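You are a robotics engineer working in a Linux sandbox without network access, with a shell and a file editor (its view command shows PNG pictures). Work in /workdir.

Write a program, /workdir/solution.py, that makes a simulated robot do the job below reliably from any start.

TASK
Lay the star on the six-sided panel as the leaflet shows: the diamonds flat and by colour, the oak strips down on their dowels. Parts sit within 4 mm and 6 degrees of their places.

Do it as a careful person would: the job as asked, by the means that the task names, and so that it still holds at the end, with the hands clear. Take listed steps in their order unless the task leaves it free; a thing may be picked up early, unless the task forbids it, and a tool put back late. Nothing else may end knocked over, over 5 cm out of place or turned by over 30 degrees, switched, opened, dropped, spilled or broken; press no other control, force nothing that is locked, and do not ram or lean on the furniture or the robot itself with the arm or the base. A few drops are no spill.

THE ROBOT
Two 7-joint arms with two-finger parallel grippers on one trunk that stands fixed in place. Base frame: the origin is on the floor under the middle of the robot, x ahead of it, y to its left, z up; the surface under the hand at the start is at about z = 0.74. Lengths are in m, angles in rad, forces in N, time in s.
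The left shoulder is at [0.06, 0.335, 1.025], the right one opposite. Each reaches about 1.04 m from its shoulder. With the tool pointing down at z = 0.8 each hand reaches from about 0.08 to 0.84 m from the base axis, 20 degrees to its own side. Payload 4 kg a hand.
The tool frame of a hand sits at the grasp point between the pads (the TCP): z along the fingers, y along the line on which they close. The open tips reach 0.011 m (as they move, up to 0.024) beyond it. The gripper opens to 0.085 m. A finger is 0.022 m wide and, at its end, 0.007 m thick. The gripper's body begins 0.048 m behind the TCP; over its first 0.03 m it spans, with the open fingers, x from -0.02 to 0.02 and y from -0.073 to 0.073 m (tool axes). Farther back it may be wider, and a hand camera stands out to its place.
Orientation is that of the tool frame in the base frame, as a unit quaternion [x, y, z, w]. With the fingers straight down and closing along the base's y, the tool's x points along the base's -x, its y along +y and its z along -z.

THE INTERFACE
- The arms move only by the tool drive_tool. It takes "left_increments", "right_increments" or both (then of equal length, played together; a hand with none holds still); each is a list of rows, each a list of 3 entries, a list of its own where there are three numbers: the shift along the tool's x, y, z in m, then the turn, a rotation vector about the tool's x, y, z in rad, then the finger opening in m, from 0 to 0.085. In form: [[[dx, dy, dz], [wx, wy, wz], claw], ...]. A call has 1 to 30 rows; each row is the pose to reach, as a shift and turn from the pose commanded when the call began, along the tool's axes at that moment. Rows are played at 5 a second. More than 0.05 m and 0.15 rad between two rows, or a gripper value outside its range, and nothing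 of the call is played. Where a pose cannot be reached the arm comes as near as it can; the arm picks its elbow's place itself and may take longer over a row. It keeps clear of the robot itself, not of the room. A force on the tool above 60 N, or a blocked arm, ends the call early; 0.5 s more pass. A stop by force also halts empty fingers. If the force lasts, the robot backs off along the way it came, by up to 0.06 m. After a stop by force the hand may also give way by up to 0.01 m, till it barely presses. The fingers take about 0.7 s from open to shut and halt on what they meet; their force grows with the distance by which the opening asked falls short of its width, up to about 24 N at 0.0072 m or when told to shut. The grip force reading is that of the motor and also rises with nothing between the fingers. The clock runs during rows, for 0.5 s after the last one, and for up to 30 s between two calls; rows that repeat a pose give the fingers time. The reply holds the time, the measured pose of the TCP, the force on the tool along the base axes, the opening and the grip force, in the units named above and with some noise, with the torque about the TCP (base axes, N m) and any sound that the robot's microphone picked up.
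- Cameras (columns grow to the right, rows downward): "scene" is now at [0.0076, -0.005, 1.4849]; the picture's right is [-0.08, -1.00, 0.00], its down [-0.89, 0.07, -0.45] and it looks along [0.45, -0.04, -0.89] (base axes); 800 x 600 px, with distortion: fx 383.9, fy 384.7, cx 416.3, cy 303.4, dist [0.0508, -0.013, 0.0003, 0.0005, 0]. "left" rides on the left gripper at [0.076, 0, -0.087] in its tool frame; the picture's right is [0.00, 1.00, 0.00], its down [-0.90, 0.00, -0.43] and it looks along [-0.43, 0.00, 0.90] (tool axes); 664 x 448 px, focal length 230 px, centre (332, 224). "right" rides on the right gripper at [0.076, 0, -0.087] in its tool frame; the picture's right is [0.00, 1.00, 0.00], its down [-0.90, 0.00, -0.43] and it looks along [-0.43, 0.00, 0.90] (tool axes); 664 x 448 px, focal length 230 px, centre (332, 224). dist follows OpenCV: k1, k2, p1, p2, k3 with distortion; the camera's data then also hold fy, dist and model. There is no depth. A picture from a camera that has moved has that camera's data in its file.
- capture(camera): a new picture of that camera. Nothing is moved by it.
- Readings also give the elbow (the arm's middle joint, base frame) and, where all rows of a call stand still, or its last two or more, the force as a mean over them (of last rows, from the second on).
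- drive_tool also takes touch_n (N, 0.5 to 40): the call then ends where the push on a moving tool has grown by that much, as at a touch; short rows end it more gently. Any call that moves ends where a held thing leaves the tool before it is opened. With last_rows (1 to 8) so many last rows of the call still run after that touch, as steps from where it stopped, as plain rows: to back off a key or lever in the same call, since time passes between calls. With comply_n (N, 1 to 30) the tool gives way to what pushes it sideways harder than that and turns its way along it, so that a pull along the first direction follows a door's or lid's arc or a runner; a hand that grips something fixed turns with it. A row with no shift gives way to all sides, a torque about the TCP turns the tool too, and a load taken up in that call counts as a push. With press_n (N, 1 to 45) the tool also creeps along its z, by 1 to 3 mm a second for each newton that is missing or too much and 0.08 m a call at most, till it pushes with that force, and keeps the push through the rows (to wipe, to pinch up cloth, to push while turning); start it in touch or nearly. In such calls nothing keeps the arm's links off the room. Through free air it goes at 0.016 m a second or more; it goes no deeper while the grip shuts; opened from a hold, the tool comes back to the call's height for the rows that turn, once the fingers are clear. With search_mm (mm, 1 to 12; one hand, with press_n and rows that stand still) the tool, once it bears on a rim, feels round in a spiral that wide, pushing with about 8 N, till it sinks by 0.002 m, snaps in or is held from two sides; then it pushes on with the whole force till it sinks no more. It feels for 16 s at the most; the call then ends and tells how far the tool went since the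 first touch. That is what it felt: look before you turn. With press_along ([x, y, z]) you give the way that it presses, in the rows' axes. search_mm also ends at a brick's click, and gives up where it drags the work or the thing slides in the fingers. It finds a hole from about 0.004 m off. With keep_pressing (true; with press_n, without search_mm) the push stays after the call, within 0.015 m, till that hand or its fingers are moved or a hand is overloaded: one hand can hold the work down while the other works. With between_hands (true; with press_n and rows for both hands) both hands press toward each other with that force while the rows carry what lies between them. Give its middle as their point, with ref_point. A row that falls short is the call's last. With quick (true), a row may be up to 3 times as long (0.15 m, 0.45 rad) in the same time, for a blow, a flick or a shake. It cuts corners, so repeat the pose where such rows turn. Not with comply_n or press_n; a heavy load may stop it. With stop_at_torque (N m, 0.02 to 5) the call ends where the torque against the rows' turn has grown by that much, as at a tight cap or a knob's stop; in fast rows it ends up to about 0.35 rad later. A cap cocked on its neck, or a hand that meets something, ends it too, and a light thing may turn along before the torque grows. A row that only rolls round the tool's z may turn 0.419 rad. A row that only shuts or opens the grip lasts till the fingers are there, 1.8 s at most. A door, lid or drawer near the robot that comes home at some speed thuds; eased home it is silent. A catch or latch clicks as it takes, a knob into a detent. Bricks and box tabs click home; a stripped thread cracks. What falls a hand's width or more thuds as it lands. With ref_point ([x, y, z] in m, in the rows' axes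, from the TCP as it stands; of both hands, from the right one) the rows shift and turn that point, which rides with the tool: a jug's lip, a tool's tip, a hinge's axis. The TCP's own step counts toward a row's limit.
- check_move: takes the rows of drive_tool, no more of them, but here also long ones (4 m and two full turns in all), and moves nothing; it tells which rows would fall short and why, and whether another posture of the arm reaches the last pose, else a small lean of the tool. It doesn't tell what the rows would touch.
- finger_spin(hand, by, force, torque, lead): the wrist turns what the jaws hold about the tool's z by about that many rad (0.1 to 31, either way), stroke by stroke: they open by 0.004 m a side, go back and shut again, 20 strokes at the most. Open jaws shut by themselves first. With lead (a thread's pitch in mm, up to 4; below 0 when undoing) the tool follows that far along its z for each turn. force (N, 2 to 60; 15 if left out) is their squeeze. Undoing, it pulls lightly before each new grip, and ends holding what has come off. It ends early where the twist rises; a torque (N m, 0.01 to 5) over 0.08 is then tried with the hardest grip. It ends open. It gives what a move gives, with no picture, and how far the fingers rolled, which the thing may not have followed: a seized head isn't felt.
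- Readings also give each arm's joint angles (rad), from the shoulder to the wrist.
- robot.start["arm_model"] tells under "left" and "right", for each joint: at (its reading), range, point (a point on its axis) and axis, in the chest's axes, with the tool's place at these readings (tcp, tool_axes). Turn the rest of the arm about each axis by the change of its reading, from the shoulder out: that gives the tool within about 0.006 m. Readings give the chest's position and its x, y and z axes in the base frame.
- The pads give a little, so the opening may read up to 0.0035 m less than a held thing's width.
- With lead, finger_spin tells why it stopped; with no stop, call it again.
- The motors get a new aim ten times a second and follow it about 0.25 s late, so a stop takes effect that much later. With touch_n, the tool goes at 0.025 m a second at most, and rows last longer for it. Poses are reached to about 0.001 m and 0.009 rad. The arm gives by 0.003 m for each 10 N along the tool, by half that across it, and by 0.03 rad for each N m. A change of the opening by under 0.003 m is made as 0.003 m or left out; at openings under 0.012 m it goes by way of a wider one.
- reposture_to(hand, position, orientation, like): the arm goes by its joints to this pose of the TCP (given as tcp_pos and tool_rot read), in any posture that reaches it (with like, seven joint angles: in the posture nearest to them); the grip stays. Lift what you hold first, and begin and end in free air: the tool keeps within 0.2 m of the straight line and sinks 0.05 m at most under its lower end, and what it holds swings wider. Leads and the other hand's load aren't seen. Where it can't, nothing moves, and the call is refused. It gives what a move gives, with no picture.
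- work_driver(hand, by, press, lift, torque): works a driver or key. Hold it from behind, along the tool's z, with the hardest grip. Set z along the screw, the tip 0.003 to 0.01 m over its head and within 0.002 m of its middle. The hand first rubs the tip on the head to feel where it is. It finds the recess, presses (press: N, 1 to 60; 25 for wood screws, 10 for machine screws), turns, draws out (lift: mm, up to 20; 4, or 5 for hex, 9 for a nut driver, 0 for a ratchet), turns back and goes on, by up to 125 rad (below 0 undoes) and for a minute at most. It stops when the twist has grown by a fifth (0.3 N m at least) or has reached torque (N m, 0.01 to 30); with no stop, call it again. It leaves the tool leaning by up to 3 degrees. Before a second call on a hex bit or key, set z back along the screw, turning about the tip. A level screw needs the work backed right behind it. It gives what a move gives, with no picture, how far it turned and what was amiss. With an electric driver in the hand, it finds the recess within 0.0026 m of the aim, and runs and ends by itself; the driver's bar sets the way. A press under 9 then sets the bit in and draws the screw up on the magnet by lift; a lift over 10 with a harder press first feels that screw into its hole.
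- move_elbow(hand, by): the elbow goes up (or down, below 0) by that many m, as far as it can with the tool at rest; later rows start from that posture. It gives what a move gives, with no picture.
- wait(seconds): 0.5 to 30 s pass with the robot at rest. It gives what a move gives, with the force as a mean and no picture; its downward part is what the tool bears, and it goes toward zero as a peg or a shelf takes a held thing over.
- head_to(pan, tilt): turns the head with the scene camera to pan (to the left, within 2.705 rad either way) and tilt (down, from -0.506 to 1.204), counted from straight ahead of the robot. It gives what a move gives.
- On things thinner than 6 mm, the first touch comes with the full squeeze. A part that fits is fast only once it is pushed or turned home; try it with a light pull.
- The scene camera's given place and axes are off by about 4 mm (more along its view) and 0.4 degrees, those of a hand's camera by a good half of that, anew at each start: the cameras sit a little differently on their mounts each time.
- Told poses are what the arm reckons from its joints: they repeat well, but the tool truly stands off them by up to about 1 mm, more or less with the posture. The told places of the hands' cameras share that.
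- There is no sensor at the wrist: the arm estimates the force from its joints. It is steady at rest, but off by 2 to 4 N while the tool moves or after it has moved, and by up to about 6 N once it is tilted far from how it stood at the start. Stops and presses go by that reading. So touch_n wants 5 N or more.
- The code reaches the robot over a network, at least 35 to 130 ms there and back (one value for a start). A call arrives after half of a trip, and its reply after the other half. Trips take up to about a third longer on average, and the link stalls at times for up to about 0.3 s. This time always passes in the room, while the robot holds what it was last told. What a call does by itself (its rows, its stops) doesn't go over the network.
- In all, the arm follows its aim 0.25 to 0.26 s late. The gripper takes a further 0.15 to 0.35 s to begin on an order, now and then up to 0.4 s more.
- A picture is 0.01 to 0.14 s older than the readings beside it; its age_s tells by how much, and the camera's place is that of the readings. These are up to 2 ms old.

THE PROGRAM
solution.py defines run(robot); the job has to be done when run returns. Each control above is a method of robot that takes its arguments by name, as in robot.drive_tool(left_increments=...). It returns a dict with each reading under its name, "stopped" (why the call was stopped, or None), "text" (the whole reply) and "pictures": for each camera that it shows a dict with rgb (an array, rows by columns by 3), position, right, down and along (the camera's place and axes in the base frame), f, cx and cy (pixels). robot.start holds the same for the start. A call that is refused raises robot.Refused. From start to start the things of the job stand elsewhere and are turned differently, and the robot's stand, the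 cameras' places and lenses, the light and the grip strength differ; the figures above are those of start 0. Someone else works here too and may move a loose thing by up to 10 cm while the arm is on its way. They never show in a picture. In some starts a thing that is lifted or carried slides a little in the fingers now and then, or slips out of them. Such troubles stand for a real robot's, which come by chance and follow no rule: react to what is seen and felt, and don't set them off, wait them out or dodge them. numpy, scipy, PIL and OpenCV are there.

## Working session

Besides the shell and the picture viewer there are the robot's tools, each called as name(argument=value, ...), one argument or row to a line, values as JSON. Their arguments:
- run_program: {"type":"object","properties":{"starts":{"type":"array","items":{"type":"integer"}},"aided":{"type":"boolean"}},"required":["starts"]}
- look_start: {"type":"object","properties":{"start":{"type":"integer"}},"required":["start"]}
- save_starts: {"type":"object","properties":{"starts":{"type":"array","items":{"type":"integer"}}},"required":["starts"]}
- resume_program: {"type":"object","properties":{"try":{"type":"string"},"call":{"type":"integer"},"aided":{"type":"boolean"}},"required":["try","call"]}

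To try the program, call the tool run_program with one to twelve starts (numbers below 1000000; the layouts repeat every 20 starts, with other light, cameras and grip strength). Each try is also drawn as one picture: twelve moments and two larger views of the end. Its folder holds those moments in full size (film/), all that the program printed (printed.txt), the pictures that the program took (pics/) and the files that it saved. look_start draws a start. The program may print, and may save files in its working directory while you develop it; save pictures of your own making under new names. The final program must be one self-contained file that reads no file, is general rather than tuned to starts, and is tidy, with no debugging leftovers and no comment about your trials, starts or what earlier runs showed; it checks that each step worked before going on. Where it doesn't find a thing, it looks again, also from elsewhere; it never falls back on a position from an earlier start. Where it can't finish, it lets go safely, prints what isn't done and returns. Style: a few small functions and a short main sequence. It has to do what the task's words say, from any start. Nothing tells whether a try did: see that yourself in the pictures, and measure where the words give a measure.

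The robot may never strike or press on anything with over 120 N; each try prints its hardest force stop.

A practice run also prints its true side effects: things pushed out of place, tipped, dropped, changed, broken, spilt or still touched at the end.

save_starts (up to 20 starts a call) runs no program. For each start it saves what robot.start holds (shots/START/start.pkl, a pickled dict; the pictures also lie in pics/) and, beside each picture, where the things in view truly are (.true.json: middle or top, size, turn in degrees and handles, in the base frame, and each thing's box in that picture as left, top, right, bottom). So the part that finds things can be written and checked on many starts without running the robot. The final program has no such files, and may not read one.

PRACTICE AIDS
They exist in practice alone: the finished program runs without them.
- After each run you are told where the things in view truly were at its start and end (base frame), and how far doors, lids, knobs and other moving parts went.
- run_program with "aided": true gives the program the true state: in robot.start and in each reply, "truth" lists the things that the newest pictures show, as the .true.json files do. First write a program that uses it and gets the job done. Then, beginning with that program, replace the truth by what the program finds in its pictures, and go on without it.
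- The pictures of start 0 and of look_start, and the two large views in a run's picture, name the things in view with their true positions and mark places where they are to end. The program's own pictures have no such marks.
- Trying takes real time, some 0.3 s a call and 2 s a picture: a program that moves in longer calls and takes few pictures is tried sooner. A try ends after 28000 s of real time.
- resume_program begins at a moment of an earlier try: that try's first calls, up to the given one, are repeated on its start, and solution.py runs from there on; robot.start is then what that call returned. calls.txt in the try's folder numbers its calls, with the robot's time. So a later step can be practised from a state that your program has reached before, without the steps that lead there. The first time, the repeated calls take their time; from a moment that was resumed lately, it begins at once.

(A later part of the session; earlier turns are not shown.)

run_program(
  starts=[200,201,202,203,204,205,206,207,208,209],
  aided=false,
)

```text
start 200: the program ran to its end; ended at 1023 s after 567 calls; force stops 0; side effects: none; picture: runs/035_start200/film.png
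truly, at the start (base frame, m): oak edge strip middle [0.617, -0.293, 0.757], turned -90.0 degrees; oak edge strip middle [0.639, 0.114, 0.757], turned -134.0 degrees; oak edge strip middle [0.617, -0.433, 0.757], turned -90.0 degrees; oak edge strip middle [0.635, 0.324, 0.757], turned 90.0 degrees; oak edge strip middle [0.572, -0.363, 0.757], turned -90.0 degrees; oak edge strip middle [0.572, 0.207, 0.757], turned -90.0 degrees; teal diamond middle [0.49, -0.273, 0.757], turned -6.0 degrees; orange diamond middle [0.385, 0.212, 0.757], turned 1.0 degrees; blue diamond middle [0.536, 0.322, 0.757], turned -135.0 degrees; teal diamond middle [0.359, -0.511, 0.756], turned 173.0 degrees; orange diamond middle [0.332, 0.127, 0.757], turned -62.0 degrees; blue diamond middle [0.49, -0.368, 0.757], turned 3.0 degrees; cream diamond middle [0.37, -0.306, 0.757], turned 114.0 degrees; cream diamond middle [0.369, -0.417, 0.757], turned 69.0 degrees; cream diamond middle [0.382, 0.345, 0.757], turned 61.0 degrees; cream diamond middle [0.517, 0.092, 0.757], turned 85.0 degrees
truly, at the end (base frame, m): oak edge strip middle [0.579, -0.077, 0.769], turned -90.0 degrees; oak edge strip middle [0.396, -0.079, 0.769], turned 90.0 degrees; oak edge strip middle [0.442, -0.158, 0.769], turned 151.0 degrees; oak edge strip middle [0.441, 0.001, 0.769], turned 30.0 degrees; oak edge strip middle [0.534, -0.157, 0.769], turned -150.0 degrees; oak edge strip middle [0.533, 0.001, 0.769], turned -30.0 degrees; teal diamond middle [0.445, -0.078, 0.769], turned 0.0 degrees; orange diamond middle [0.467, -0.115, 0.769], turned 61.0 degrees; blue diamond middle [0.468, -0.043, 0.769], turned -60.0 degrees; teal diamond middle [0.53, -0.077, 0.769], turned -180.0 degrees; orange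 diamond middle [0.509, -0.042, 0.769], turned -119.0 degrees; blue diamond middle [0.509, -0.113, 0.769], turned -61.0 degrees; cream diamond middle [0.55, -0.041, 0.769], turned 120.0 degrees; cream diamond middle [0.55, -0.114, 0.769], turned 60.0 degrees; cream diamond middle [0.488, -0.006, 0.769], turned 0.0 degrees; cream diamond middle [0.425, -0.114, 0.769], turned 120.0 degrees
Looking again: the part could not be made out
The star is laid.

start 201: the program ran to its end; ended at 1059 s after 558 calls; force stops 0; side effects: none; picture: runs/035_start201/film.png
truly, at the start (base frame, m): oak edge strip middle [0.758, -0.186, 0.756], turned -178.0 degrees; oak edge strip middle [0.737, 0.303, 0.757], turned 50.0 degrees; oak edge strip middle [0.717, -0.283, 0.757], turned -90.0 degrees; oak edge strip middle [0.76, 0.454, 0.755], turned -112.0 degrees; oak edge strip middle [0.672, -0.213, 0.757], turned -90.0 degrees; oak edge strip middle [0.672, 0.357, 0.757], turned -90.0 degrees; teal diamond middle [0.601, -0.141, 0.757], turned 8.0 degrees; orange diamond middle [0.459, 0.372, 0.757], turned 10.0 degrees; blue diamond middle [0.648, 0.472, 0.757], turned 42.0 degrees; teal diamond middle [0.473, -0.337, 0.757], turned -169.0 degrees; orange diamond middle [0.485, 0.267, 0.757], turned -4.0 degrees; blue diamond middle [0.59, -0.218, 0.757], turned 3.0 degrees; cream diamond middle [0.485, -0.123, 0.757], turned -3.0 degrees; cream diamond middle [0.444, -0.224, 0.757], turned 166.0 degrees; cream diamond middle [0.504, 0.459, 0.757], turned -10.0 degrees; cream diamond middle [0.62, 0.255, 0.757], turned -82.0 degrees
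truly, at the end (base frame, m): oak edge strip middle [0.497, 0.072, 0.769], turned 90.0 degrees; oak edge strip middle [0.634, 0.151, 0.769], turned -30.0 degrees; oak edge strip middle [0.542, -0.007, 0.769], turned 150.0 degrees; oak edge strip middle [0.543, 0.151, 0.769], turned 30.0 degrees; oak edge strip middle [0.634, -0.007, 0.769], turned -150.0 degrees; oak edge strip middle [0.68, 0.072, 0.769], turned -90.0 degrees; teal diamond middle [0.546, 0.072, 0.769], turned 0.0 degrees; orange diamond middle [0.61, 0.108, 0.769], turned 60.0 degrees; blue diamond middle [0.568, 0.107, 0.769], turned 120.0 degrees; teal diamond middle [0.631, 0.073, 0.769], turned 180.0 degrees; orange diamond middle [0.568, 0.035, 0.769], turned 60.0 degrees; blue diamond middle [0.61, 0.037, 0.769], turned -61.0 degrees; cream diamond middle [0.588, 0.144, 0.769], turned 0.0 degrees; cream diamond middle [0.651, 0.035, 0.769], turned -120.0 degrees; cream diamond middle [0.651, 0.108, 0.769], turned -60.0 degrees; cream diamond middle [0.526, 0.036, 0.769], turned -60.0 degrees
The star is laid.

start 202: the program ran to its end; ended at 1021 s after 556 calls; force stops 0; side effects: none; picture: runs/035_start202/film.png
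truly, at the start (base frame, m): oak edge strip middle [0.672, -0.256, 0.757], turned 160.0 degrees; oak edge strip middle [0.695, 0.114, 0.757], turned 116.0 degrees; oak edge strip middle [0.699, -0.419, 0.757], turned 48.0 degrees; oak edge strip middle [0.712, 0.309, 0.755], turned -119.0 degrees; oak edge strip middle [0.622, -0.363, 0.757], turned -90.0 degrees; oak edge strip middle [0.622, 0.207, 0.757], turned -90.0 degrees; teal diamond middle [0.54, -0.252, 0.757], turned 69.0 degrees; orange diamond middle [0.435, 0.212, 0.757], turned 1.0 degrees; blue diamond middle [0.557, 0.313, 0.757], turned -9.0 degrees; teal diamond middle [0.373, -0.507, 0.757], turned -48.0 degrees; orange diamond middle [0.419, 0.13, 0.757], turned -170.0 degrees; blue diamond middle [0.54, -0.368, 0.757], turned 3.0 degrees; cream diamond middle [0.374, -0.202, 0.757], turned -69.0 degrees; cream diamond middle [0.393, -0.341, 0.757], turned -177.0 degrees; cream diamond middle [0.439, 0.354, 0.757], turned -106.0 degrees; cream diamond middle [0.54, 0.117, 0.757], turned 5.0 degrees
truly, at the end (base frame, m): oak edge strip middle [0.584, -0.158, 0.769], turned -150.0 degrees; oak edge strip middle [0.446, -0.079, 0.769], turned 90.0 degrees; oak edge strip middle [0.492, -0.158, 0.769], turned 150.0 degrees; oak edge strip middle [0.492, 0.001, 0.769], turned 31.0 degrees; oak edge strip middle [0.63, -0.078, 0.769], turned -90.0 degrees; oak edge strip middle [0.584, 0.001, 0.769], turned -30.0 degrees; teal diamond middle [0.498, -0.077, 0.769], turned 0.0 degrees; orange diamond middle [0.56, -0.042, 0.769], turned 60.0 degrees; blue diamond middle [0.519, -0.042, 0.769], turned -60.0 degrees; teal diamond middle [0.581, -0.077, 0.769], turned 0.0 degrees; orange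 diamond middle [0.518, -0.115, 0.769], turned -120.0 degrees; blue diamond middle [0.56, -0.113, 0.769], turned -60.0 degrees; cream diamond middle [0.601, -0.114, 0.769], turned -120.0 degrees; cream diamond middle [0.601, -0.042, 0.769], turned 120.0 degrees; cream diamond middle [0.539, -0.006, 0.769], turned 180.0 degrees; cream diamond middle [0.477, -0.115, 0.769], turned -60.0 degrees
The star is laid.

start 203: the program ran to its end; ended at 1154 s after 598 calls; force stops 0; side effects: none; picture: runs/035_start203/film.png
truly, at the start (base frame, m): oak edge strip middle [0.666, -0.046, 0.757], turned -93.0 degrees; oak edge strip middle [0.667, 0.287, 0.757], turned -90.0 degrees; oak edge strip middle [0.717, -0.273, 0.754], turned 41.0 degrees; oak edge strip middle [0.716, 0.475, 0.748], turned 100.0 degrees; oak edge strip middle [0.622, -0.213, 0.757], turned -90.0 degrees; oak edge strip middle [0.622, 0.357, 0.757], turned -90.0 degrees; teal diamond middle [0.543, -0.141, 0.757], turned 6.0 degrees; orange diamond middle [0.423, 0.388, 0.757], turned -65.0 degrees; blue diamond middle [0.553, 0.51, 0.755], turned 20.0 degrees; teal diamond middle [0.415, -0.335, 0.757], turned -88.0 degrees; orange diamond middle [0.435, 0.267, 0.757], turned -4.0 degrees; blue diamond middle [0.54, -0.218, 0.757], turned 3.0 degrees; cream diamond middle [0.366, -0.087, 0.756], turned 113.0 degrees; cream diamond middle [0.401, -0.202, 0.757], turned 34.0 degrees; cream diamond middle [0.361, 0.496, 0.754], turned 61.0 degrees; cream diamond middle [0.54, 0.267, 0.757], turned 5.0 degrees
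truly, at the end (base frame, m): oak edge strip middle [0.446, 0.073, 0.769], turned 89.0 degrees; oak edge strip middle [0.582, -0.008, 0.769], turned -150.0 degrees; oak edge strip middle [0.491, -0.007, 0.769], turned 150.0 degrees; oak edge strip middle [0.492, 0.152, 0.769], turned 29.0 degrees; oak edge strip middle [0.629, 0.071, 0.769], turned -91.0 degrees; oak edge strip middle [0.584, 0.151, 0.769], turned -30.0 degrees; teal diamond middle [0.496, 0.072, 0.769], turned -1.0 degrees; orange diamond middle [0.559, 0.109, 0.769], turned -121.0 degrees; blue diamond middle [0.518, 0.108, 0.769], turned 119.0 degrees; teal diamond middle [0.58, 0.072, 0.769], turned -1.0 degrees; orange diamond middle [0.517, 0.036, 0.769], turned 60.0 degrees; blue diamond middle [0.559, 0.037, 0.769], turned -61.0 degrees; cream diamond middle [0.538, 0.144, 0.769], turned 179.0 degrees; cream diamond middle [0.6, 0.035, 0.769], turned 59.0 degrees; cream diamond middle [0.601, 0.108, 0.769], turned 119.0 degrees; cream diamond middle [0.476, 0.108, 0.769], turned 59.0 degrees
The star is laid.

start 204: the program ran to its end; ended at 1163 s after 623 calls; force stops 0; side effects: none; picture: runs/035_start204/film.png
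truly, at the start (base frame, m): oak edge strip middle [0.711, -0.306, 0.748], turned -88.0 degrees; oak edge strip middle [0.668, 0.07, 0.757], turned 102.0 degrees; oak edge strip middle [0.667, -0.433, 0.757], turned -90.0 degrees; oak edge strip middle [0.715, 0.312, 0.754], turned -110.0 degrees; oak edge strip middle [0.622, -0.363, 0.757], turned -90.0 degrees; oak edge strip middle [0.622, 0.207, 0.757], turned -90.0 degrees; teal diamond middle [0.54, -0.273, 0.757], turned -6.0 degrees; orange diamond middle [0.386, 0.205, 0.757], turned 175.0 degrees; blue diamond middle [0.511, 0.303, 0.757], turned -29.0 degrees; teal diamond middle [0.397, -0.516, 0.755], turned -111.0 degrees; orange diamond middle [0.377, 0.092, 0.757], turned 73.0 degrees; blue diamond middle [0.54, -0.368, 0.757], turned 3.0 degrees; cream diamond middle [0.435, -0.273, 0.757], turned -3.0 degrees; cream diamond middle [0.435, -0.368, 0.757], turned 4.0 degrees; cream diamond middle [0.377, 0.318, 0.757], turned -45.0 degrees; cream diamond middle [0.54, 0.117, 0.757], turned 5.0 degrees
truly, at the end (base frame, m): oak edge strip middle [0.493, -0.158, 0.769], turned 150.0 degrees; oak edge strip middle [0.447, -0.079, 0.769], turned 90.0 degrees; oak edge strip middle [0.585, -0.157, 0.769], turned -150.0 degrees; oak edge strip middle [0.493, 0.001, 0.769], turned 31.0 degrees; oak edge strip middle [0.63, -0.078, 0.769], turned -90.0 degrees; oak edge strip middle [0.584, 0.001, 0.769], turned -30.0 degrees; teal diamond middle [0.497, -0.078, 0.769], turned 0.0 degrees; orange diamond middle [0.56, -0.042, 0.769], turned -120.0 degrees; blue diamond middle [0.561, -0.114, 0.769], turned -60.0 degrees; teal diamond middle [0.581, -0.078, 0.769], turned -180.0 degrees; orange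 diamond middle [0.518, -0.115, 0.769], turned 60.0 degrees; blue diamond middle [0.518, -0.042, 0.769], turned -60.0 degrees; cream diamond middle [0.602, -0.114, 0.769], turned -120.0 degrees; cream diamond middle [0.539, -0.15, 0.769], turned 0.0 degrees; cream diamond middle [0.601, -0.042, 0.769], turned -60.0 degrees; cream diamond middle [0.476, -0.043, 0.769], turned 60.0 degrees
Looking again: stopped in row 11 (right hand): the held thing left the tool; the commanded pose is now the measured one
Looking again: the part could not be made out
Looking again: stopped in row 7 (right hand): the held thing left the tool; the commanded pose is now the measured one
Looking again: the part is not where it was
The star is laid.

start 205: the program ran to its end; ended at 1130 s after 587 calls; force stops 0; side effects: none; picture: runs/035_start205/film.png
truly, at the start (base frame, m): oak edge strip middle [0.667, -0.134, 0.748], turned 89.0 degrees; oak edge strip middle [0.669, 0.291, 0.748], turned 97.0 degrees; oak edge strip middle [0.662, -0.286, 0.755], turned -162.0 degrees; oak edge strip middle [0.628, 0.451, 0.757], turned 178.0 degrees; oak edge strip middle [0.572, -0.213, 0.757], turned -90.0 degrees; oak edge strip middle [0.572, 0.357, 0.757], turned -90.0 degrees; teal diamond middle [0.49, -0.123, 0.757], turned -6.0 degrees; orange diamond middle [0.385, 0.362, 0.757], turned 1.0 degrees; blue diamond middle [0.49, 0.457, 0.757], turned -5.0 degrees; teal diamond middle [0.379, -0.348, 0.757], turned 33.0 degrees; orange diamond middle [0.385, 0.267, 0.757], turned -4.0 degrees; blue diamond middle [0.49, -0.218, 0.757], turned 3.0 degrees; cream diamond middle [0.338, -0.117, 0.757], turned 85.0 degrees; cream diamond middle [0.353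, -0.251, 0.757], turned 156.0 degrees; cream diamond middle [0.385, 0.457, 0.757], turned -2.0 degrees; cream diamond middle [0.49, 0.267, 0.757], turned 5.0 degrees
truly, at the end (base frame, m): oak edge strip middle [0.443, -0.007, 0.769], turned 150.0 degrees; oak edge strip middle [0.397, 0.073, 0.769], turned 90.0 degrees; oak edge strip middle [0.534, -0.006, 0.769], turned -150.0 degrees; oak edge strip middle [0.442, 0.152, 0.769], turned 30.0 degrees; oak edge strip middle [0.58, 0.073, 0.769], turned -90.0 degrees; oak edge strip middle [0.534, 0.152, 0.769], turned -30.0 degrees; teal diamond middle [0.447, 0.073, 0.769], turned 0.0 degrees; orange diamond middle [0.509, 0.109, 0.769], turned 60.0 degrees; blue diamond middle [0.509, 0.037, 0.769], turned -60.0 degrees; teal diamond middle [0.531, 0.074, 0.769], turned 0.0 degrees; orange diamond middle [0.468, 0.036, 0.769], turned 61.0 degrees; blue diamond middle [0.468, 0.109, 0.769], turned -60.0 degrees; cream diamond middle [0.55, 0.037, 0.769], turned 60.0 degrees; cream diamond middle [0.551, 0.109, 0.769], turned 120.0 degrees; cream diamond middle [0.489, 0.145, 0.769], turned 0.0 degrees; cream diamond middle [0.426, 0.037, 0.769], turned -60.0 degrees
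The star is laid.

start 206: the program ran to its end; ended at 1032 s after 555 calls; force stops 0; side effects: none; picture: runs/035_start206/film.png
truly, at the start (base frame, m): oak edge strip middle [0.64, -0.279, 0.757], turned -55.0 degrees; oak edge strip middle [0.638, 0.04, 0.757], turned -94.0 degrees; oak edge strip middle [0.617, -0.433, 0.757], turned -90.0 degrees; oak edge strip middle [0.645, 0.289, 0.757], turned -118.0 degrees; oak edge strip middle [0.572, -0.363, 0.757], turned -90.0 degrees; oak edge strip middle [0.619, 0.156, 0.757], turned 24.0 degrees; teal diamond middle [0.49, -0.273, 0.757], turned -6.0 degrees; orange diamond middle [0.436, 0.231, 0.757], turned 104.0 degrees; blue diamond middle [0.509, 0.34, 0.757], turned -142.0 degrees; teal diamond middle [0.353, -0.463, 0.757], turned 79.0 degrees; orange diamond middle [0.362, 0.106, 0.757], turned 21.0 degrees; blue diamond middle [0.462, -0.365, 0.757], turned 16.0 degrees; cream diamond middle [0.341, -0.163, 0.757], turned 84.0 degrees; cream diamond middle [0.342, -0.313, 0.757], turned 115.0 degrees; cream diamond middle [0.344, 0.291, 0.757], turned 5.0 degrees; cream diamond middle [0.497, 0.1, 0.757], turned 58.0 degrees
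truly, at the end (base frame, m): oak edge strip middle [0.443, -0.158, 0.769], turned 150.0 degrees; oak edge strip middle [0.397, -0.079, 0.769], turned 91.0 degrees; oak edge strip middle [0.535, -0.157, 0.769], turned -150.0 degrees; oak edge strip middle [0.534, 0.001, 0.769], turned -30.0 degrees; oak edge strip middle [0.58, -0.078, 0.769], turned -90.0 degrees; oak edge strip middle [0.442, 0.001, 0.769], turned 30.0 degrees; teal diamond middle [0.447, -0.078, 0.769], turned 0.0 degrees; orange diamond middle [0.469, -0.115, 0.769], turned 61.0 degrees; blue diamond middle [0.469, -0.044, 0.769], turned -60.0 degrees; teal diamond middle [0.531, -0.077, 0.769], turned 0.0 degrees; orange diamond middle [0.51, -0.042, 0.769], turned 60.0 degrees; blue diamond middle [0.511, -0.113, 0.769], turned -60.0 degrees; cream diamond middle [0.552, -0.114, 0.769], turned 60.0 degrees; cream diamond middle [0.551, -0.041, 0.769], turned 120.0 degrees; cream diamond middle [0.489, -0.006, 0.769], turned 0.0 degrees; cream diamond middle [0.427, -0.114, 0.769], turned 121.0 degrees
Looking again: the part could not be made out
Looking again: the part is not where it was
The star is laid.

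start 207: the program ran to its end; ended at 1050 s after 560 calls; force stops 0; side effects: none; picture: runs/035_start207/film.png
truly, at the start (base frame, m): oak edge strip middle [0.743, -0.219, 0.757], turned 127.0 degrees; oak edge strip middle [0.717, 0.137, 0.757], turned -90.0 degrees; oak edge strip middle [0.717, -0.433, 0.757], turned -90.0 degrees; oak edge strip middle [0.717, 0.277, 0.757], turned -90.0 degrees; oak edge strip middle [0.672, -0.363, 0.757], turned -90.0 degrees; oak edge strip middle [0.672, 0.207, 0.757], turned -90.0 degrees; teal diamond middle [0.602, -0.288, 0.757], turned 105.0 degrees; orange diamond middle [0.446, 0.221, 0.757], turned -51.0 degrees; blue diamond middle [0.616, 0.295, 0.757], turned -78.0 degrees; teal diamond middle [0.536, -0.511, 0.756], turned 64.0 degrees; orange diamond middle [0.412, 0.056, 0.755], turned -76.0 degrees; blue diamond middle [0.576, -0.398, 0.757], turned 82.0 degrees; cream diamond middle [0.505, -0.258, 0.757], turned -109.0 degrees; cream diamond middle [0.429, -0.366, 0.757], turned 139.0 degrees; cream diamond middle [0.485, 0.307, 0.757], turned -2.0 degrees; cream diamond middle [0.59, 0.117, 0.757], turned 5.0 degrees
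truly, at the end (base frame, m): oak edge strip middle [0.544, -0.157, 0.769], turned 151.0 degrees; oak edge strip middle [0.499, -0.078, 0.769], turned 90.0 degrees; oak edge strip middle [0.636, -0.157, 0.769], turned -150.0 degrees; oak edge strip middle [0.544, 0.001, 0.769], turned 30.0 degrees; oak edge strip middle [0.681, -0.077, 0.769], turned -90.0 degrees; oak edge strip middle [0.636, 0.002, 0.769], turned -30.0 degrees; teal diamond middle [0.548, -0.078, 0.769], turned -180.0 degrees; orange diamond middle [0.611, -0.042, 0.769], turned -120.0 degrees; blue diamond middle [0.57, -0.042, 0.769], turned -60.0 degrees; teal diamond middle [0.633, -0.078, 0.769], turned 0.0 degrees; orange diamond middle [0.569, -0.113, 0.769], turned -120.0 degrees; blue diamond middle [0.612, -0.113, 0.769], turned 120.0 degrees; cream diamond middle [0.653, -0.114, 0.769], turned -120.0 degrees; cream diamond middle [0.652, -0.041, 0.769], turned 120.0 degrees; cream diamond middle [0.59, -0.006, 0.769], turned 0.0 degrees; cream diamond middle [0.528, -0.043, 0.769], turned 60.0 degrees
The star is laid.

start 208: the program ran to its end; ended at 1025 s after 559 calls; force stops 0; side effects: none; picture: runs/035_start208/film.png
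truly, at the start (base frame, m): oak edge strip middle [0.716, -0.148, 0.748], turned -91.0 degrees; oak edge strip middle [0.696, 0.213, 0.757], turned -75.0 degrees; oak edge strip middle [0.667, -0.283, 0.757], turned -90.0 degrees; oak edge strip middle [0.692, 0.422, 0.757], turned 62.0 degrees; oak edge strip middle [0.622, -0.213, 0.757], turned -90.0 degrees; oak edge strip middle [0.622, 0.357, 0.757], turned -90.0 degrees; teal diamond middle [0.555, -0.119, 0.757], turned 108.0 degrees; orange diamond middle [0.404, 0.357, 0.757], turned -59.0 degrees; blue diamond middle [0.551, 0.509, 0.756], turned 113.0 degrees; teal diamond middle [0.431, -0.336, 0.757], turned 22.0 degrees; orange diamond middle [0.433, 0.252, 0.757], turned -16.0 degrees; blue diamond middle [0.54, -0.218, 0.757], turned 3.0 degrees; cream diamond middle [0.462, -0.099, 0.757], turned -174.0 degrees; cream diamond middle [0.406, -0.209, 0.757], turned -152.0 degrees; cream diamond middle [0.437, 0.476, 0.757], turned 77.0 degrees; cream diamond middle [0.554, 0.276, 0.757], turned 59.0 degrees
truly, at the end (base frame, m): oak edge strip middle [0.447, 0.072, 0.769], turned 90.0 degrees; oak edge strip middle [0.492, 0.151, 0.769], turned 30.0 degrees; oak edge strip middle [0.585, -0.006, 0.769], turned -149.0 degrees; oak edge strip middle [0.494, -0.007, 0.769], turned 151.0 degrees; oak edge strip middle [0.63, 0.074, 0.769], turned -89.0 degrees; oak edge strip middle [0.584, 0.153, 0.769], turned -30.0 degrees; teal diamond middle [0.497, 0.072, 0.769], turned -180.0 degrees; orange diamond middle [0.56, 0.11, 0.769], turned -119.0 degrees; blue diamond middle [0.518, 0.108, 0.769], turned 121.0 degrees; teal diamond middle [0.581, 0.074, 0.769], turned 0.0 degrees; orange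 diamond middle [0.518, 0.036, 0.769], turned 61.0 degrees; blue diamond middle [0.561, 0.039, 0.769], turned -60.0 degrees; cream diamond middle [0.602, 0.038, 0.769], turned -119.0 degrees; cream diamond middle [0.601, 0.11, 0.769], turned 120.0 degrees; cream diamond middle [0.538, 0.145, 0.769], turned 0.0 degrees; cream diamond middle [0.476, 0.036, 0.769], turned 121.0 degrees
The star is laid.

start 209: the program ran to its end; ended at 1224 s after 626 calls; force stops 0; side effects: none; picture: runs/035_start209/film.png
truly, at the start (base frame, m): oak edge strip middle [0.722, -0.101, 0.757], turned -98.0 degrees; oak edge strip middle [0.758, 0.187, 0.756], turned -126.0 degrees; oak edge strip middle [0.766, -0.298, 0.748], turned -88.0 degrees; oak edge strip middle [0.733, 0.42, 0.757], turned -95.0 degrees; oak edge strip middle [0.672, -0.263, 0.757], turned -90.0 degrees; oak edge strip middle [0.672, 0.307, 0.757], turned -90.0 degrees; teal diamond middle [0.646, -0.166, 0.757], turned 2.0 degrees; orange diamond middle [0.461, 0.344, 0.757], turned -70.0 degrees; blue diamond middle [0.615, 0.427, 0.757], turned -159.0 degrees; teal diamond middle [0.485, -0.363, 0.757], turned 2.0 degrees; orange diamond middle [0.485, 0.217, 0.757], turned -4.0 degrees; blue diamond middle [0.59, -0.268, 0.757], turned 3.0 degrees; cream diamond middle [0.468, -0.205, 0.757], turned 0.0 degrees; cream diamond middle [0.485, -0.268, 0.757], turned 4.0 degrees; cream diamond middle [0.439, 0.437, 0.757], turned -3.0 degrees; cream diamond middle [0.611, 0.206, 0.757], turned 82.0 degrees
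truly, at the end (base frame, m): oak edge strip middle [0.635, -0.058, 0.769], turned -150.0 degrees; oak edge strip middle [0.497, 0.022, 0.769], turned 91.0 degrees; oak edge strip middle [0.543, -0.058, 0.769], turned 150.0 degrees; oak edge strip middle [0.543, 0.101, 0.769], turned 30.0 degrees; oak edge strip middle [0.681, 0.022, 0.769], turned -90.0 degrees; oak edge strip middle [0.635, 0.101, 0.769], turned -30.0 degrees; teal diamond middle [0.547, 0.022, 0.769], turned 0.0 degrees; orange diamond middle [0.61, 0.057, 0.769], turned -120.0 degrees; blue diamond middle [0.611, -0.014, 0.769], turned -60.0 degrees; teal diamond middle [0.631, 0.022, 0.769], turned 0.0 degrees; orange diamond middle [0.569, -0.015, 0.769], turned 60.0 degrees; blue diamond middle [0.569, 0.059, 0.769], turned -60.0 degrees; cream diamond middle [0.652, -0.014, 0.769], turned 60.0 degrees; cream diamond middle [0.589, -0.051, 0.769], turned 0.0 degrees; cream diamond middle [0.652, 0.058, 0.769], turned -60.0 degrees; cream diamond middle [0.59, 0.094, 0.769], turned 0.0 degrees
Looking again: the fingers missed the part
Looking again: stopped in row 12 (left hand): the held thing left the tool; the commanded pose is now the measured one
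Looking again: the part is not where it was
Looking again: the part does not sit in the fingers as it should
Looking again: the part is not where it was
The star is laid.
```

```bash
cd /workdir && head -2 ends031.txt && cat verify.py && ls runs/035_start200 && cp solution.py old/final_035.py
```

```text
100 o .532 -.157 -150 o .44 -.157 150 o .578 -.077 -90 o .44 .002 30 o .395 -.078 90 o .531 .002 -30 t .444 -.078 1 r .466 -.114 60 b .466 -.042 -60 t .528 -.077 180 r .508 -.041 -120 b .507 -.113 -60 c .548 -.041 120 c .549 -.112 60 c .487 -.006 0 c .424 -.114 122
101 o .497 .072 90 o .635 .153 -30 o .543 -.007 151 o .543 .152 31 o .636 -.006 -149 o .681 .074 -90 t .547 .072 0 r .569 .036 61 b .569 .108 120 t .632 .073 -180 r .611 .108 60 b .611 .037 -60 c .589 .145 0 c .652 .038 -120 c .652 .11 -60 c .527 .036 -59
import sys, json, glob, cv2, numpy as np
from PIL import Image
import lib as L
run=sys.argv[1]
K=dict(o='oak',t='teal',r='orange',b='blue',c='cream')
tiles=[]
for line in open(f'ends{run}.txt'):
    w=line.split(); s=w[0]; items=[(K[w[i]],float(w[i+1]),float(w[i+2]),float(w[i+3])) for i in range(1,len(w),4)]
    oak=np.array([i[1:3] for i in items if i[0]=='oak']); c=oak.mean(0)
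    ang=np.degrees(np.arctan2(*(oak-c).T[::-1])); yaw=np.mean((ang+30)%60-30)
    panel=L.frame(*c,0.761,rz=yaw); used=[]; dd=[]; da=[]
    for k,x,y,a in items:
        p=min((p for p in L.LEAFLET if p.kind==k),key=lambda p:np.hypot(*((panel@p.pose)[:2,3]-[x,y])))
        assert p not in used; used.append(p); P=panel@p.pose
        dd.append(np.hypot(*(P[:2,3]-[x,y]))*1e3)
        da.append(abs((a-L.yaw_of(P)+180)%360-180) if k=='oak' else abs((a-L.yaw_of(P)-30+90)%180-90))
    d=f'runs/{run}_start{s}/pics/'
    fs=[f for f in sorted(glob.glob(d+'*.json'),key=lambda f:int(f.split('/')[-1].split('_')[0])) if 'scene' not in f][-2:]
    views=[]
    for f in fs:
        pic=json.load(open(f)); pic['rgb']=np.array(Image.open(f[:-4]+'png').convert('RGB')); v=L.View(pic)
        sights=[(v,p.shape,lambda x,at=panel@p.pose,t=v.told:L.inv(t@L.frame(*x))@at,[(q.shape,panel@q.pose,-0.0015) for q in L.LEAFLET]) for p in used]
        x,_=L.fit_edges(sights,[0.003]*3+[0.4]*3,(8,5,3,2,2)); v.pose=v.told@L.frame(*x); views.append(v)
    out=[]
    for p in L.LEAFLET:
        if p in used: continue
        pose,fits=L.fit_pose(views,p.shape,panel@p.pose,np.array([.003,.003,.002,1.5,1.5,3]),[(q.shape,panel@q.pose,-0.0005) for q in L.LEAFLET if q is not p],(6,4,3,2))
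        n=L.numbers(L.inv(panel@p.pose)@pose); out.append(f'{p.kind} {np.hypot(*n[:2])*1e3:.1f}mm z{n[2]*1e3:+.1f} {n[5]:+.1f}deg fit {fits.mean():.2f}')
    print(s,f'listed: max {max(dd):.1f} mm {max(da):.1f} deg | unlisted:', '; '.join(out))
    t=np.linspace(0.125,-0.125,380); g=np.stack(np.meshgrid(t,t,indexing='ij'),-1); G=np.concatenate([g+c,np.full((380,380,1),0.777)],-1)
    v=views[-1]; im=np.clip(v.sample(v.project(G)),0,255).astype(np.uint8)[...,::-1].copy()
    cv2.putText(im,s,(4,22),0,0.8,(0,0,255),2); tiles.append(im)
while len(tiles)%5: tiles.append(tiles[0]*0)
cv2.imwrite('pics/ends.png',np.vstack([np.hstack(tiles[i:i+5]) for i in range(0,len(tiles),5)]))
calls.txt
film
film.png
pics
printed.txt
solution.py
```

```bash
cd /workdir && cat > ends035.txt <<'EOF'
200 o .579 -.077 -90 o .396 -.079 90 o .442 -.158 151 o .441 .001 30 o .534 -.157 -150 o .533 .001 -30 t .445 -.078 0 r .467 -.115 61 b .468 -.043 -60 t .53 -.077 -180 r .509 -.042 -119 b .509 -.113 -61 c .55 -.041 120 c .55 -.114 60 c .488 -.006 0 c .425 -.114 120
201 o .497 .072 90 o .634 .151 -30 o .542 -.007 150 o .543 .151 30 o .634 -.007 -150 o .68 .072 -90 t .546 .072 0 r .61 .108 60 b .568 .107 120 t .631 .073 180 r .568 .035 60 b .61 .037 -61 c .588 .144 0 c .651 .035 -120 c .651 .108 -60 c .526 .036 -60
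202 o .584 -.158 -150 o .446 -.079 90 o .492 -.158 150 o .492 .001 31 o .63 -.078 -90 o .584 .001 -30 t .498 -.077 0 r .56 -.042 60 b .519 -.042 -60 t .581 -.077 0 r .518 -.115 -120 b .56 -.113 -60 c .601 -.114 -120 c .601 -.042 120 c .539 -.006 180 c .477 -.115 -60
203 o .446 .073 89 o .582 -.008 -150 o .491 -.007 150 o .492 .152 29 o .629 .071 -91 o .584 .151 -30 t .496 .072 -1 r .559 .109 -121 b .518 .108 119 t .58 .072 -1 r .517 .036 60 b .559 .037 -61 c .538 .144 179 c .6 .035 59 c .601 .108 119 c .476 .108 59
204 o .493 -.158 150 o .447 -.079 90 o .585 -.157 -150 o .493 .001 31 o .63 -.078 -90 o .584 .001 -30 t .497 -.078 0 r .56 -.042 -120 b .561 -.114 -60 t .581 -.078 -180 r .518 -.115 60 b .518 -.042 -60 c .602 -.114 -120 c .539 -.15 0 c .601 -.042 -60 c .476 -.043 60
205 o .443 -.007 150 o .397 .073 90 o .534 -.006 -150 o .442 .152 30 o .58 .073 -90 o .534 .152 -30 t .447 .073 0 r .509 .109 60 b .509 .037 -60 t .531 .074 0 r .468 .036 61 b .468 .109 -60 c .55 .037 60 c .551 .109 120 c .489 .145 0 c .426 .037 -60
206 o .443 -.158 150 o .397 -.079 91 o .535 -.157 -150 o .534 .001 -30 o .58 -.078 -90 o .442 .001 30 t .447 -.078 0 r .469 -.115 61 b .469 -.044 -60 t .531 -.077 0 r .51 -.042 60 b .511 -.113 -60 c .552 -.114 60 c .551 -.041 120 c .489 -.006 0 c .427 -.114 121
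207 o .544 -.157 151 o .499 -.078 90 o .636 -.157 -150 o .544 .001 30 o .681 -.077 -90 o .636 .002 -30 t .548 -.078 -180 r .611 -.042 -120 b .57 -.042 -60 t .633 -.078 0 r .569 -.113 -120 b .612 -.113 120 c .653 -.114 -120 c .652 -.041 120 c .59 -.006 0 c .528 -.043 60
208 o .447 .072 90 o .492 .151 30 o .585 -.006 -149 o .494 -.007 151 o .63 .074 -89 o .584 .153 -30 t .497 .072 -180 r .56 .11 -119 b .518 .108 121 t .581 .074 0 r .518 .036 61 b .561 .039 -60 c .602 .038 -119 c .601 .11 120 c .538 .145 0 c .476 .036 121
209 o .635 -.058 -150 o .497 .022 91 o .543 -.058 150 o .543 .101 30 o .681 .022 -90 o .635 .101 -30 t .547 .022 0 r .61 .057 -120 b .611 -.014 -60 t .631 .022 0 r .569 -.015 60 b .569 .059 -60 c .652 -.014 60 c .589 -.051 0 c .652 .058 -60 c .59 .094 0
EOF
python3 verify.py 035; for s in 200 204 206 209; do echo == $s; cat runs/035_start$s/printed.txt; done; cmp solution.py runs/035_start200/solution.py && echo same
```

```text
200 listed: max 1.6 mm 1.4 deg | unlisted: cream 0.6mm z+0.3 +0.4deg fit 0.86; cream 1.1mm z+0.0 -0.2deg fit 0.91
201 listed: max 1.6 mm 0.9 deg | unlisted: cream 0.2mm z-0.2 -0.5deg fit 0.91; cream 0.6mm z-0.0 -0.2deg fit 0.93
202 listed: max 2.2 mm 0.9 deg | unlisted: cream 0.6mm z-0.3 +0.7deg fit 0.83; cream 0.4mm z-0.4 -0.4deg fit 0.87
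203 listed: max 1.7 mm 0.6 deg | unlisted: cream 0.5mm z-0.5 +0.2deg fit 0.84; cream 0.7mm z-1.0 -0.3deg fit 0.95
204 listed: max 1.4 mm 0.8 deg | unlisted: cream 0.1mm z+0.1 +0.1deg fit 0.86; cream 1.0mm z-0.3 -0.3deg fit 0.97
205 listed: max 1.6 mm 0.9 deg | unlisted: cream 0.7mm z+0.1 +0.4deg fit 0.86; cream 0.9mm z+0.2 +0.2deg fit 0.92
206 listed: max 2.1 mm 0.7 deg | unlisted: cream 0.1mm z+0.2 +0.5deg fit 0.81; cream 0.4mm z+0.2 -0.5deg fit 0.91
207 listed: max 1.6 mm 0.8 deg | unlisted: cream 0.8mm z+1.0 +0.0deg fit 0.89; cream 0.8mm z+0.2 +0.1deg fit 0.92
208 listed: max 2.2 mm 0.6 deg | unlisted: cream 0.6mm z+0.3 +0.5deg fit 0.94; cream 0.3mm z+0.3 -0.4deg fit 0.95
209 listed: max 1.6 mm 1.0 deg | unlisted: cream 0.8mm z-0.4 -0.7deg fit 0.88; cream 0.7mm z-0.7 +0.3deg fit 0.93
== 200
Looking again: the part could not be made out
The star is laid.
== 204
Looking again: stopped in row 11 (right hand): the held thing left the tool; the commanded pose is now the measured one
Looking again: the part could not be made out
Looking again: stopped in row 7 (right hand): the held thing left the tool; the commanded pose is now the measured one
Looking again: the part is not where it was
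The star is laid.
== 206
Looking again: the part could not be made out
Looking again: the part is not where it was
The star is laid.
== 209
Looking again: the fingers missed the part
Looking again: stopped in row 12 (left hand): the held thing left the tool; the commanded pose is now the measured one
Looking again: the part is not where it was
Looking again: the part does not sit in the fingers as it should
Looking again: the part is not where it was
The star is laid.
same
```

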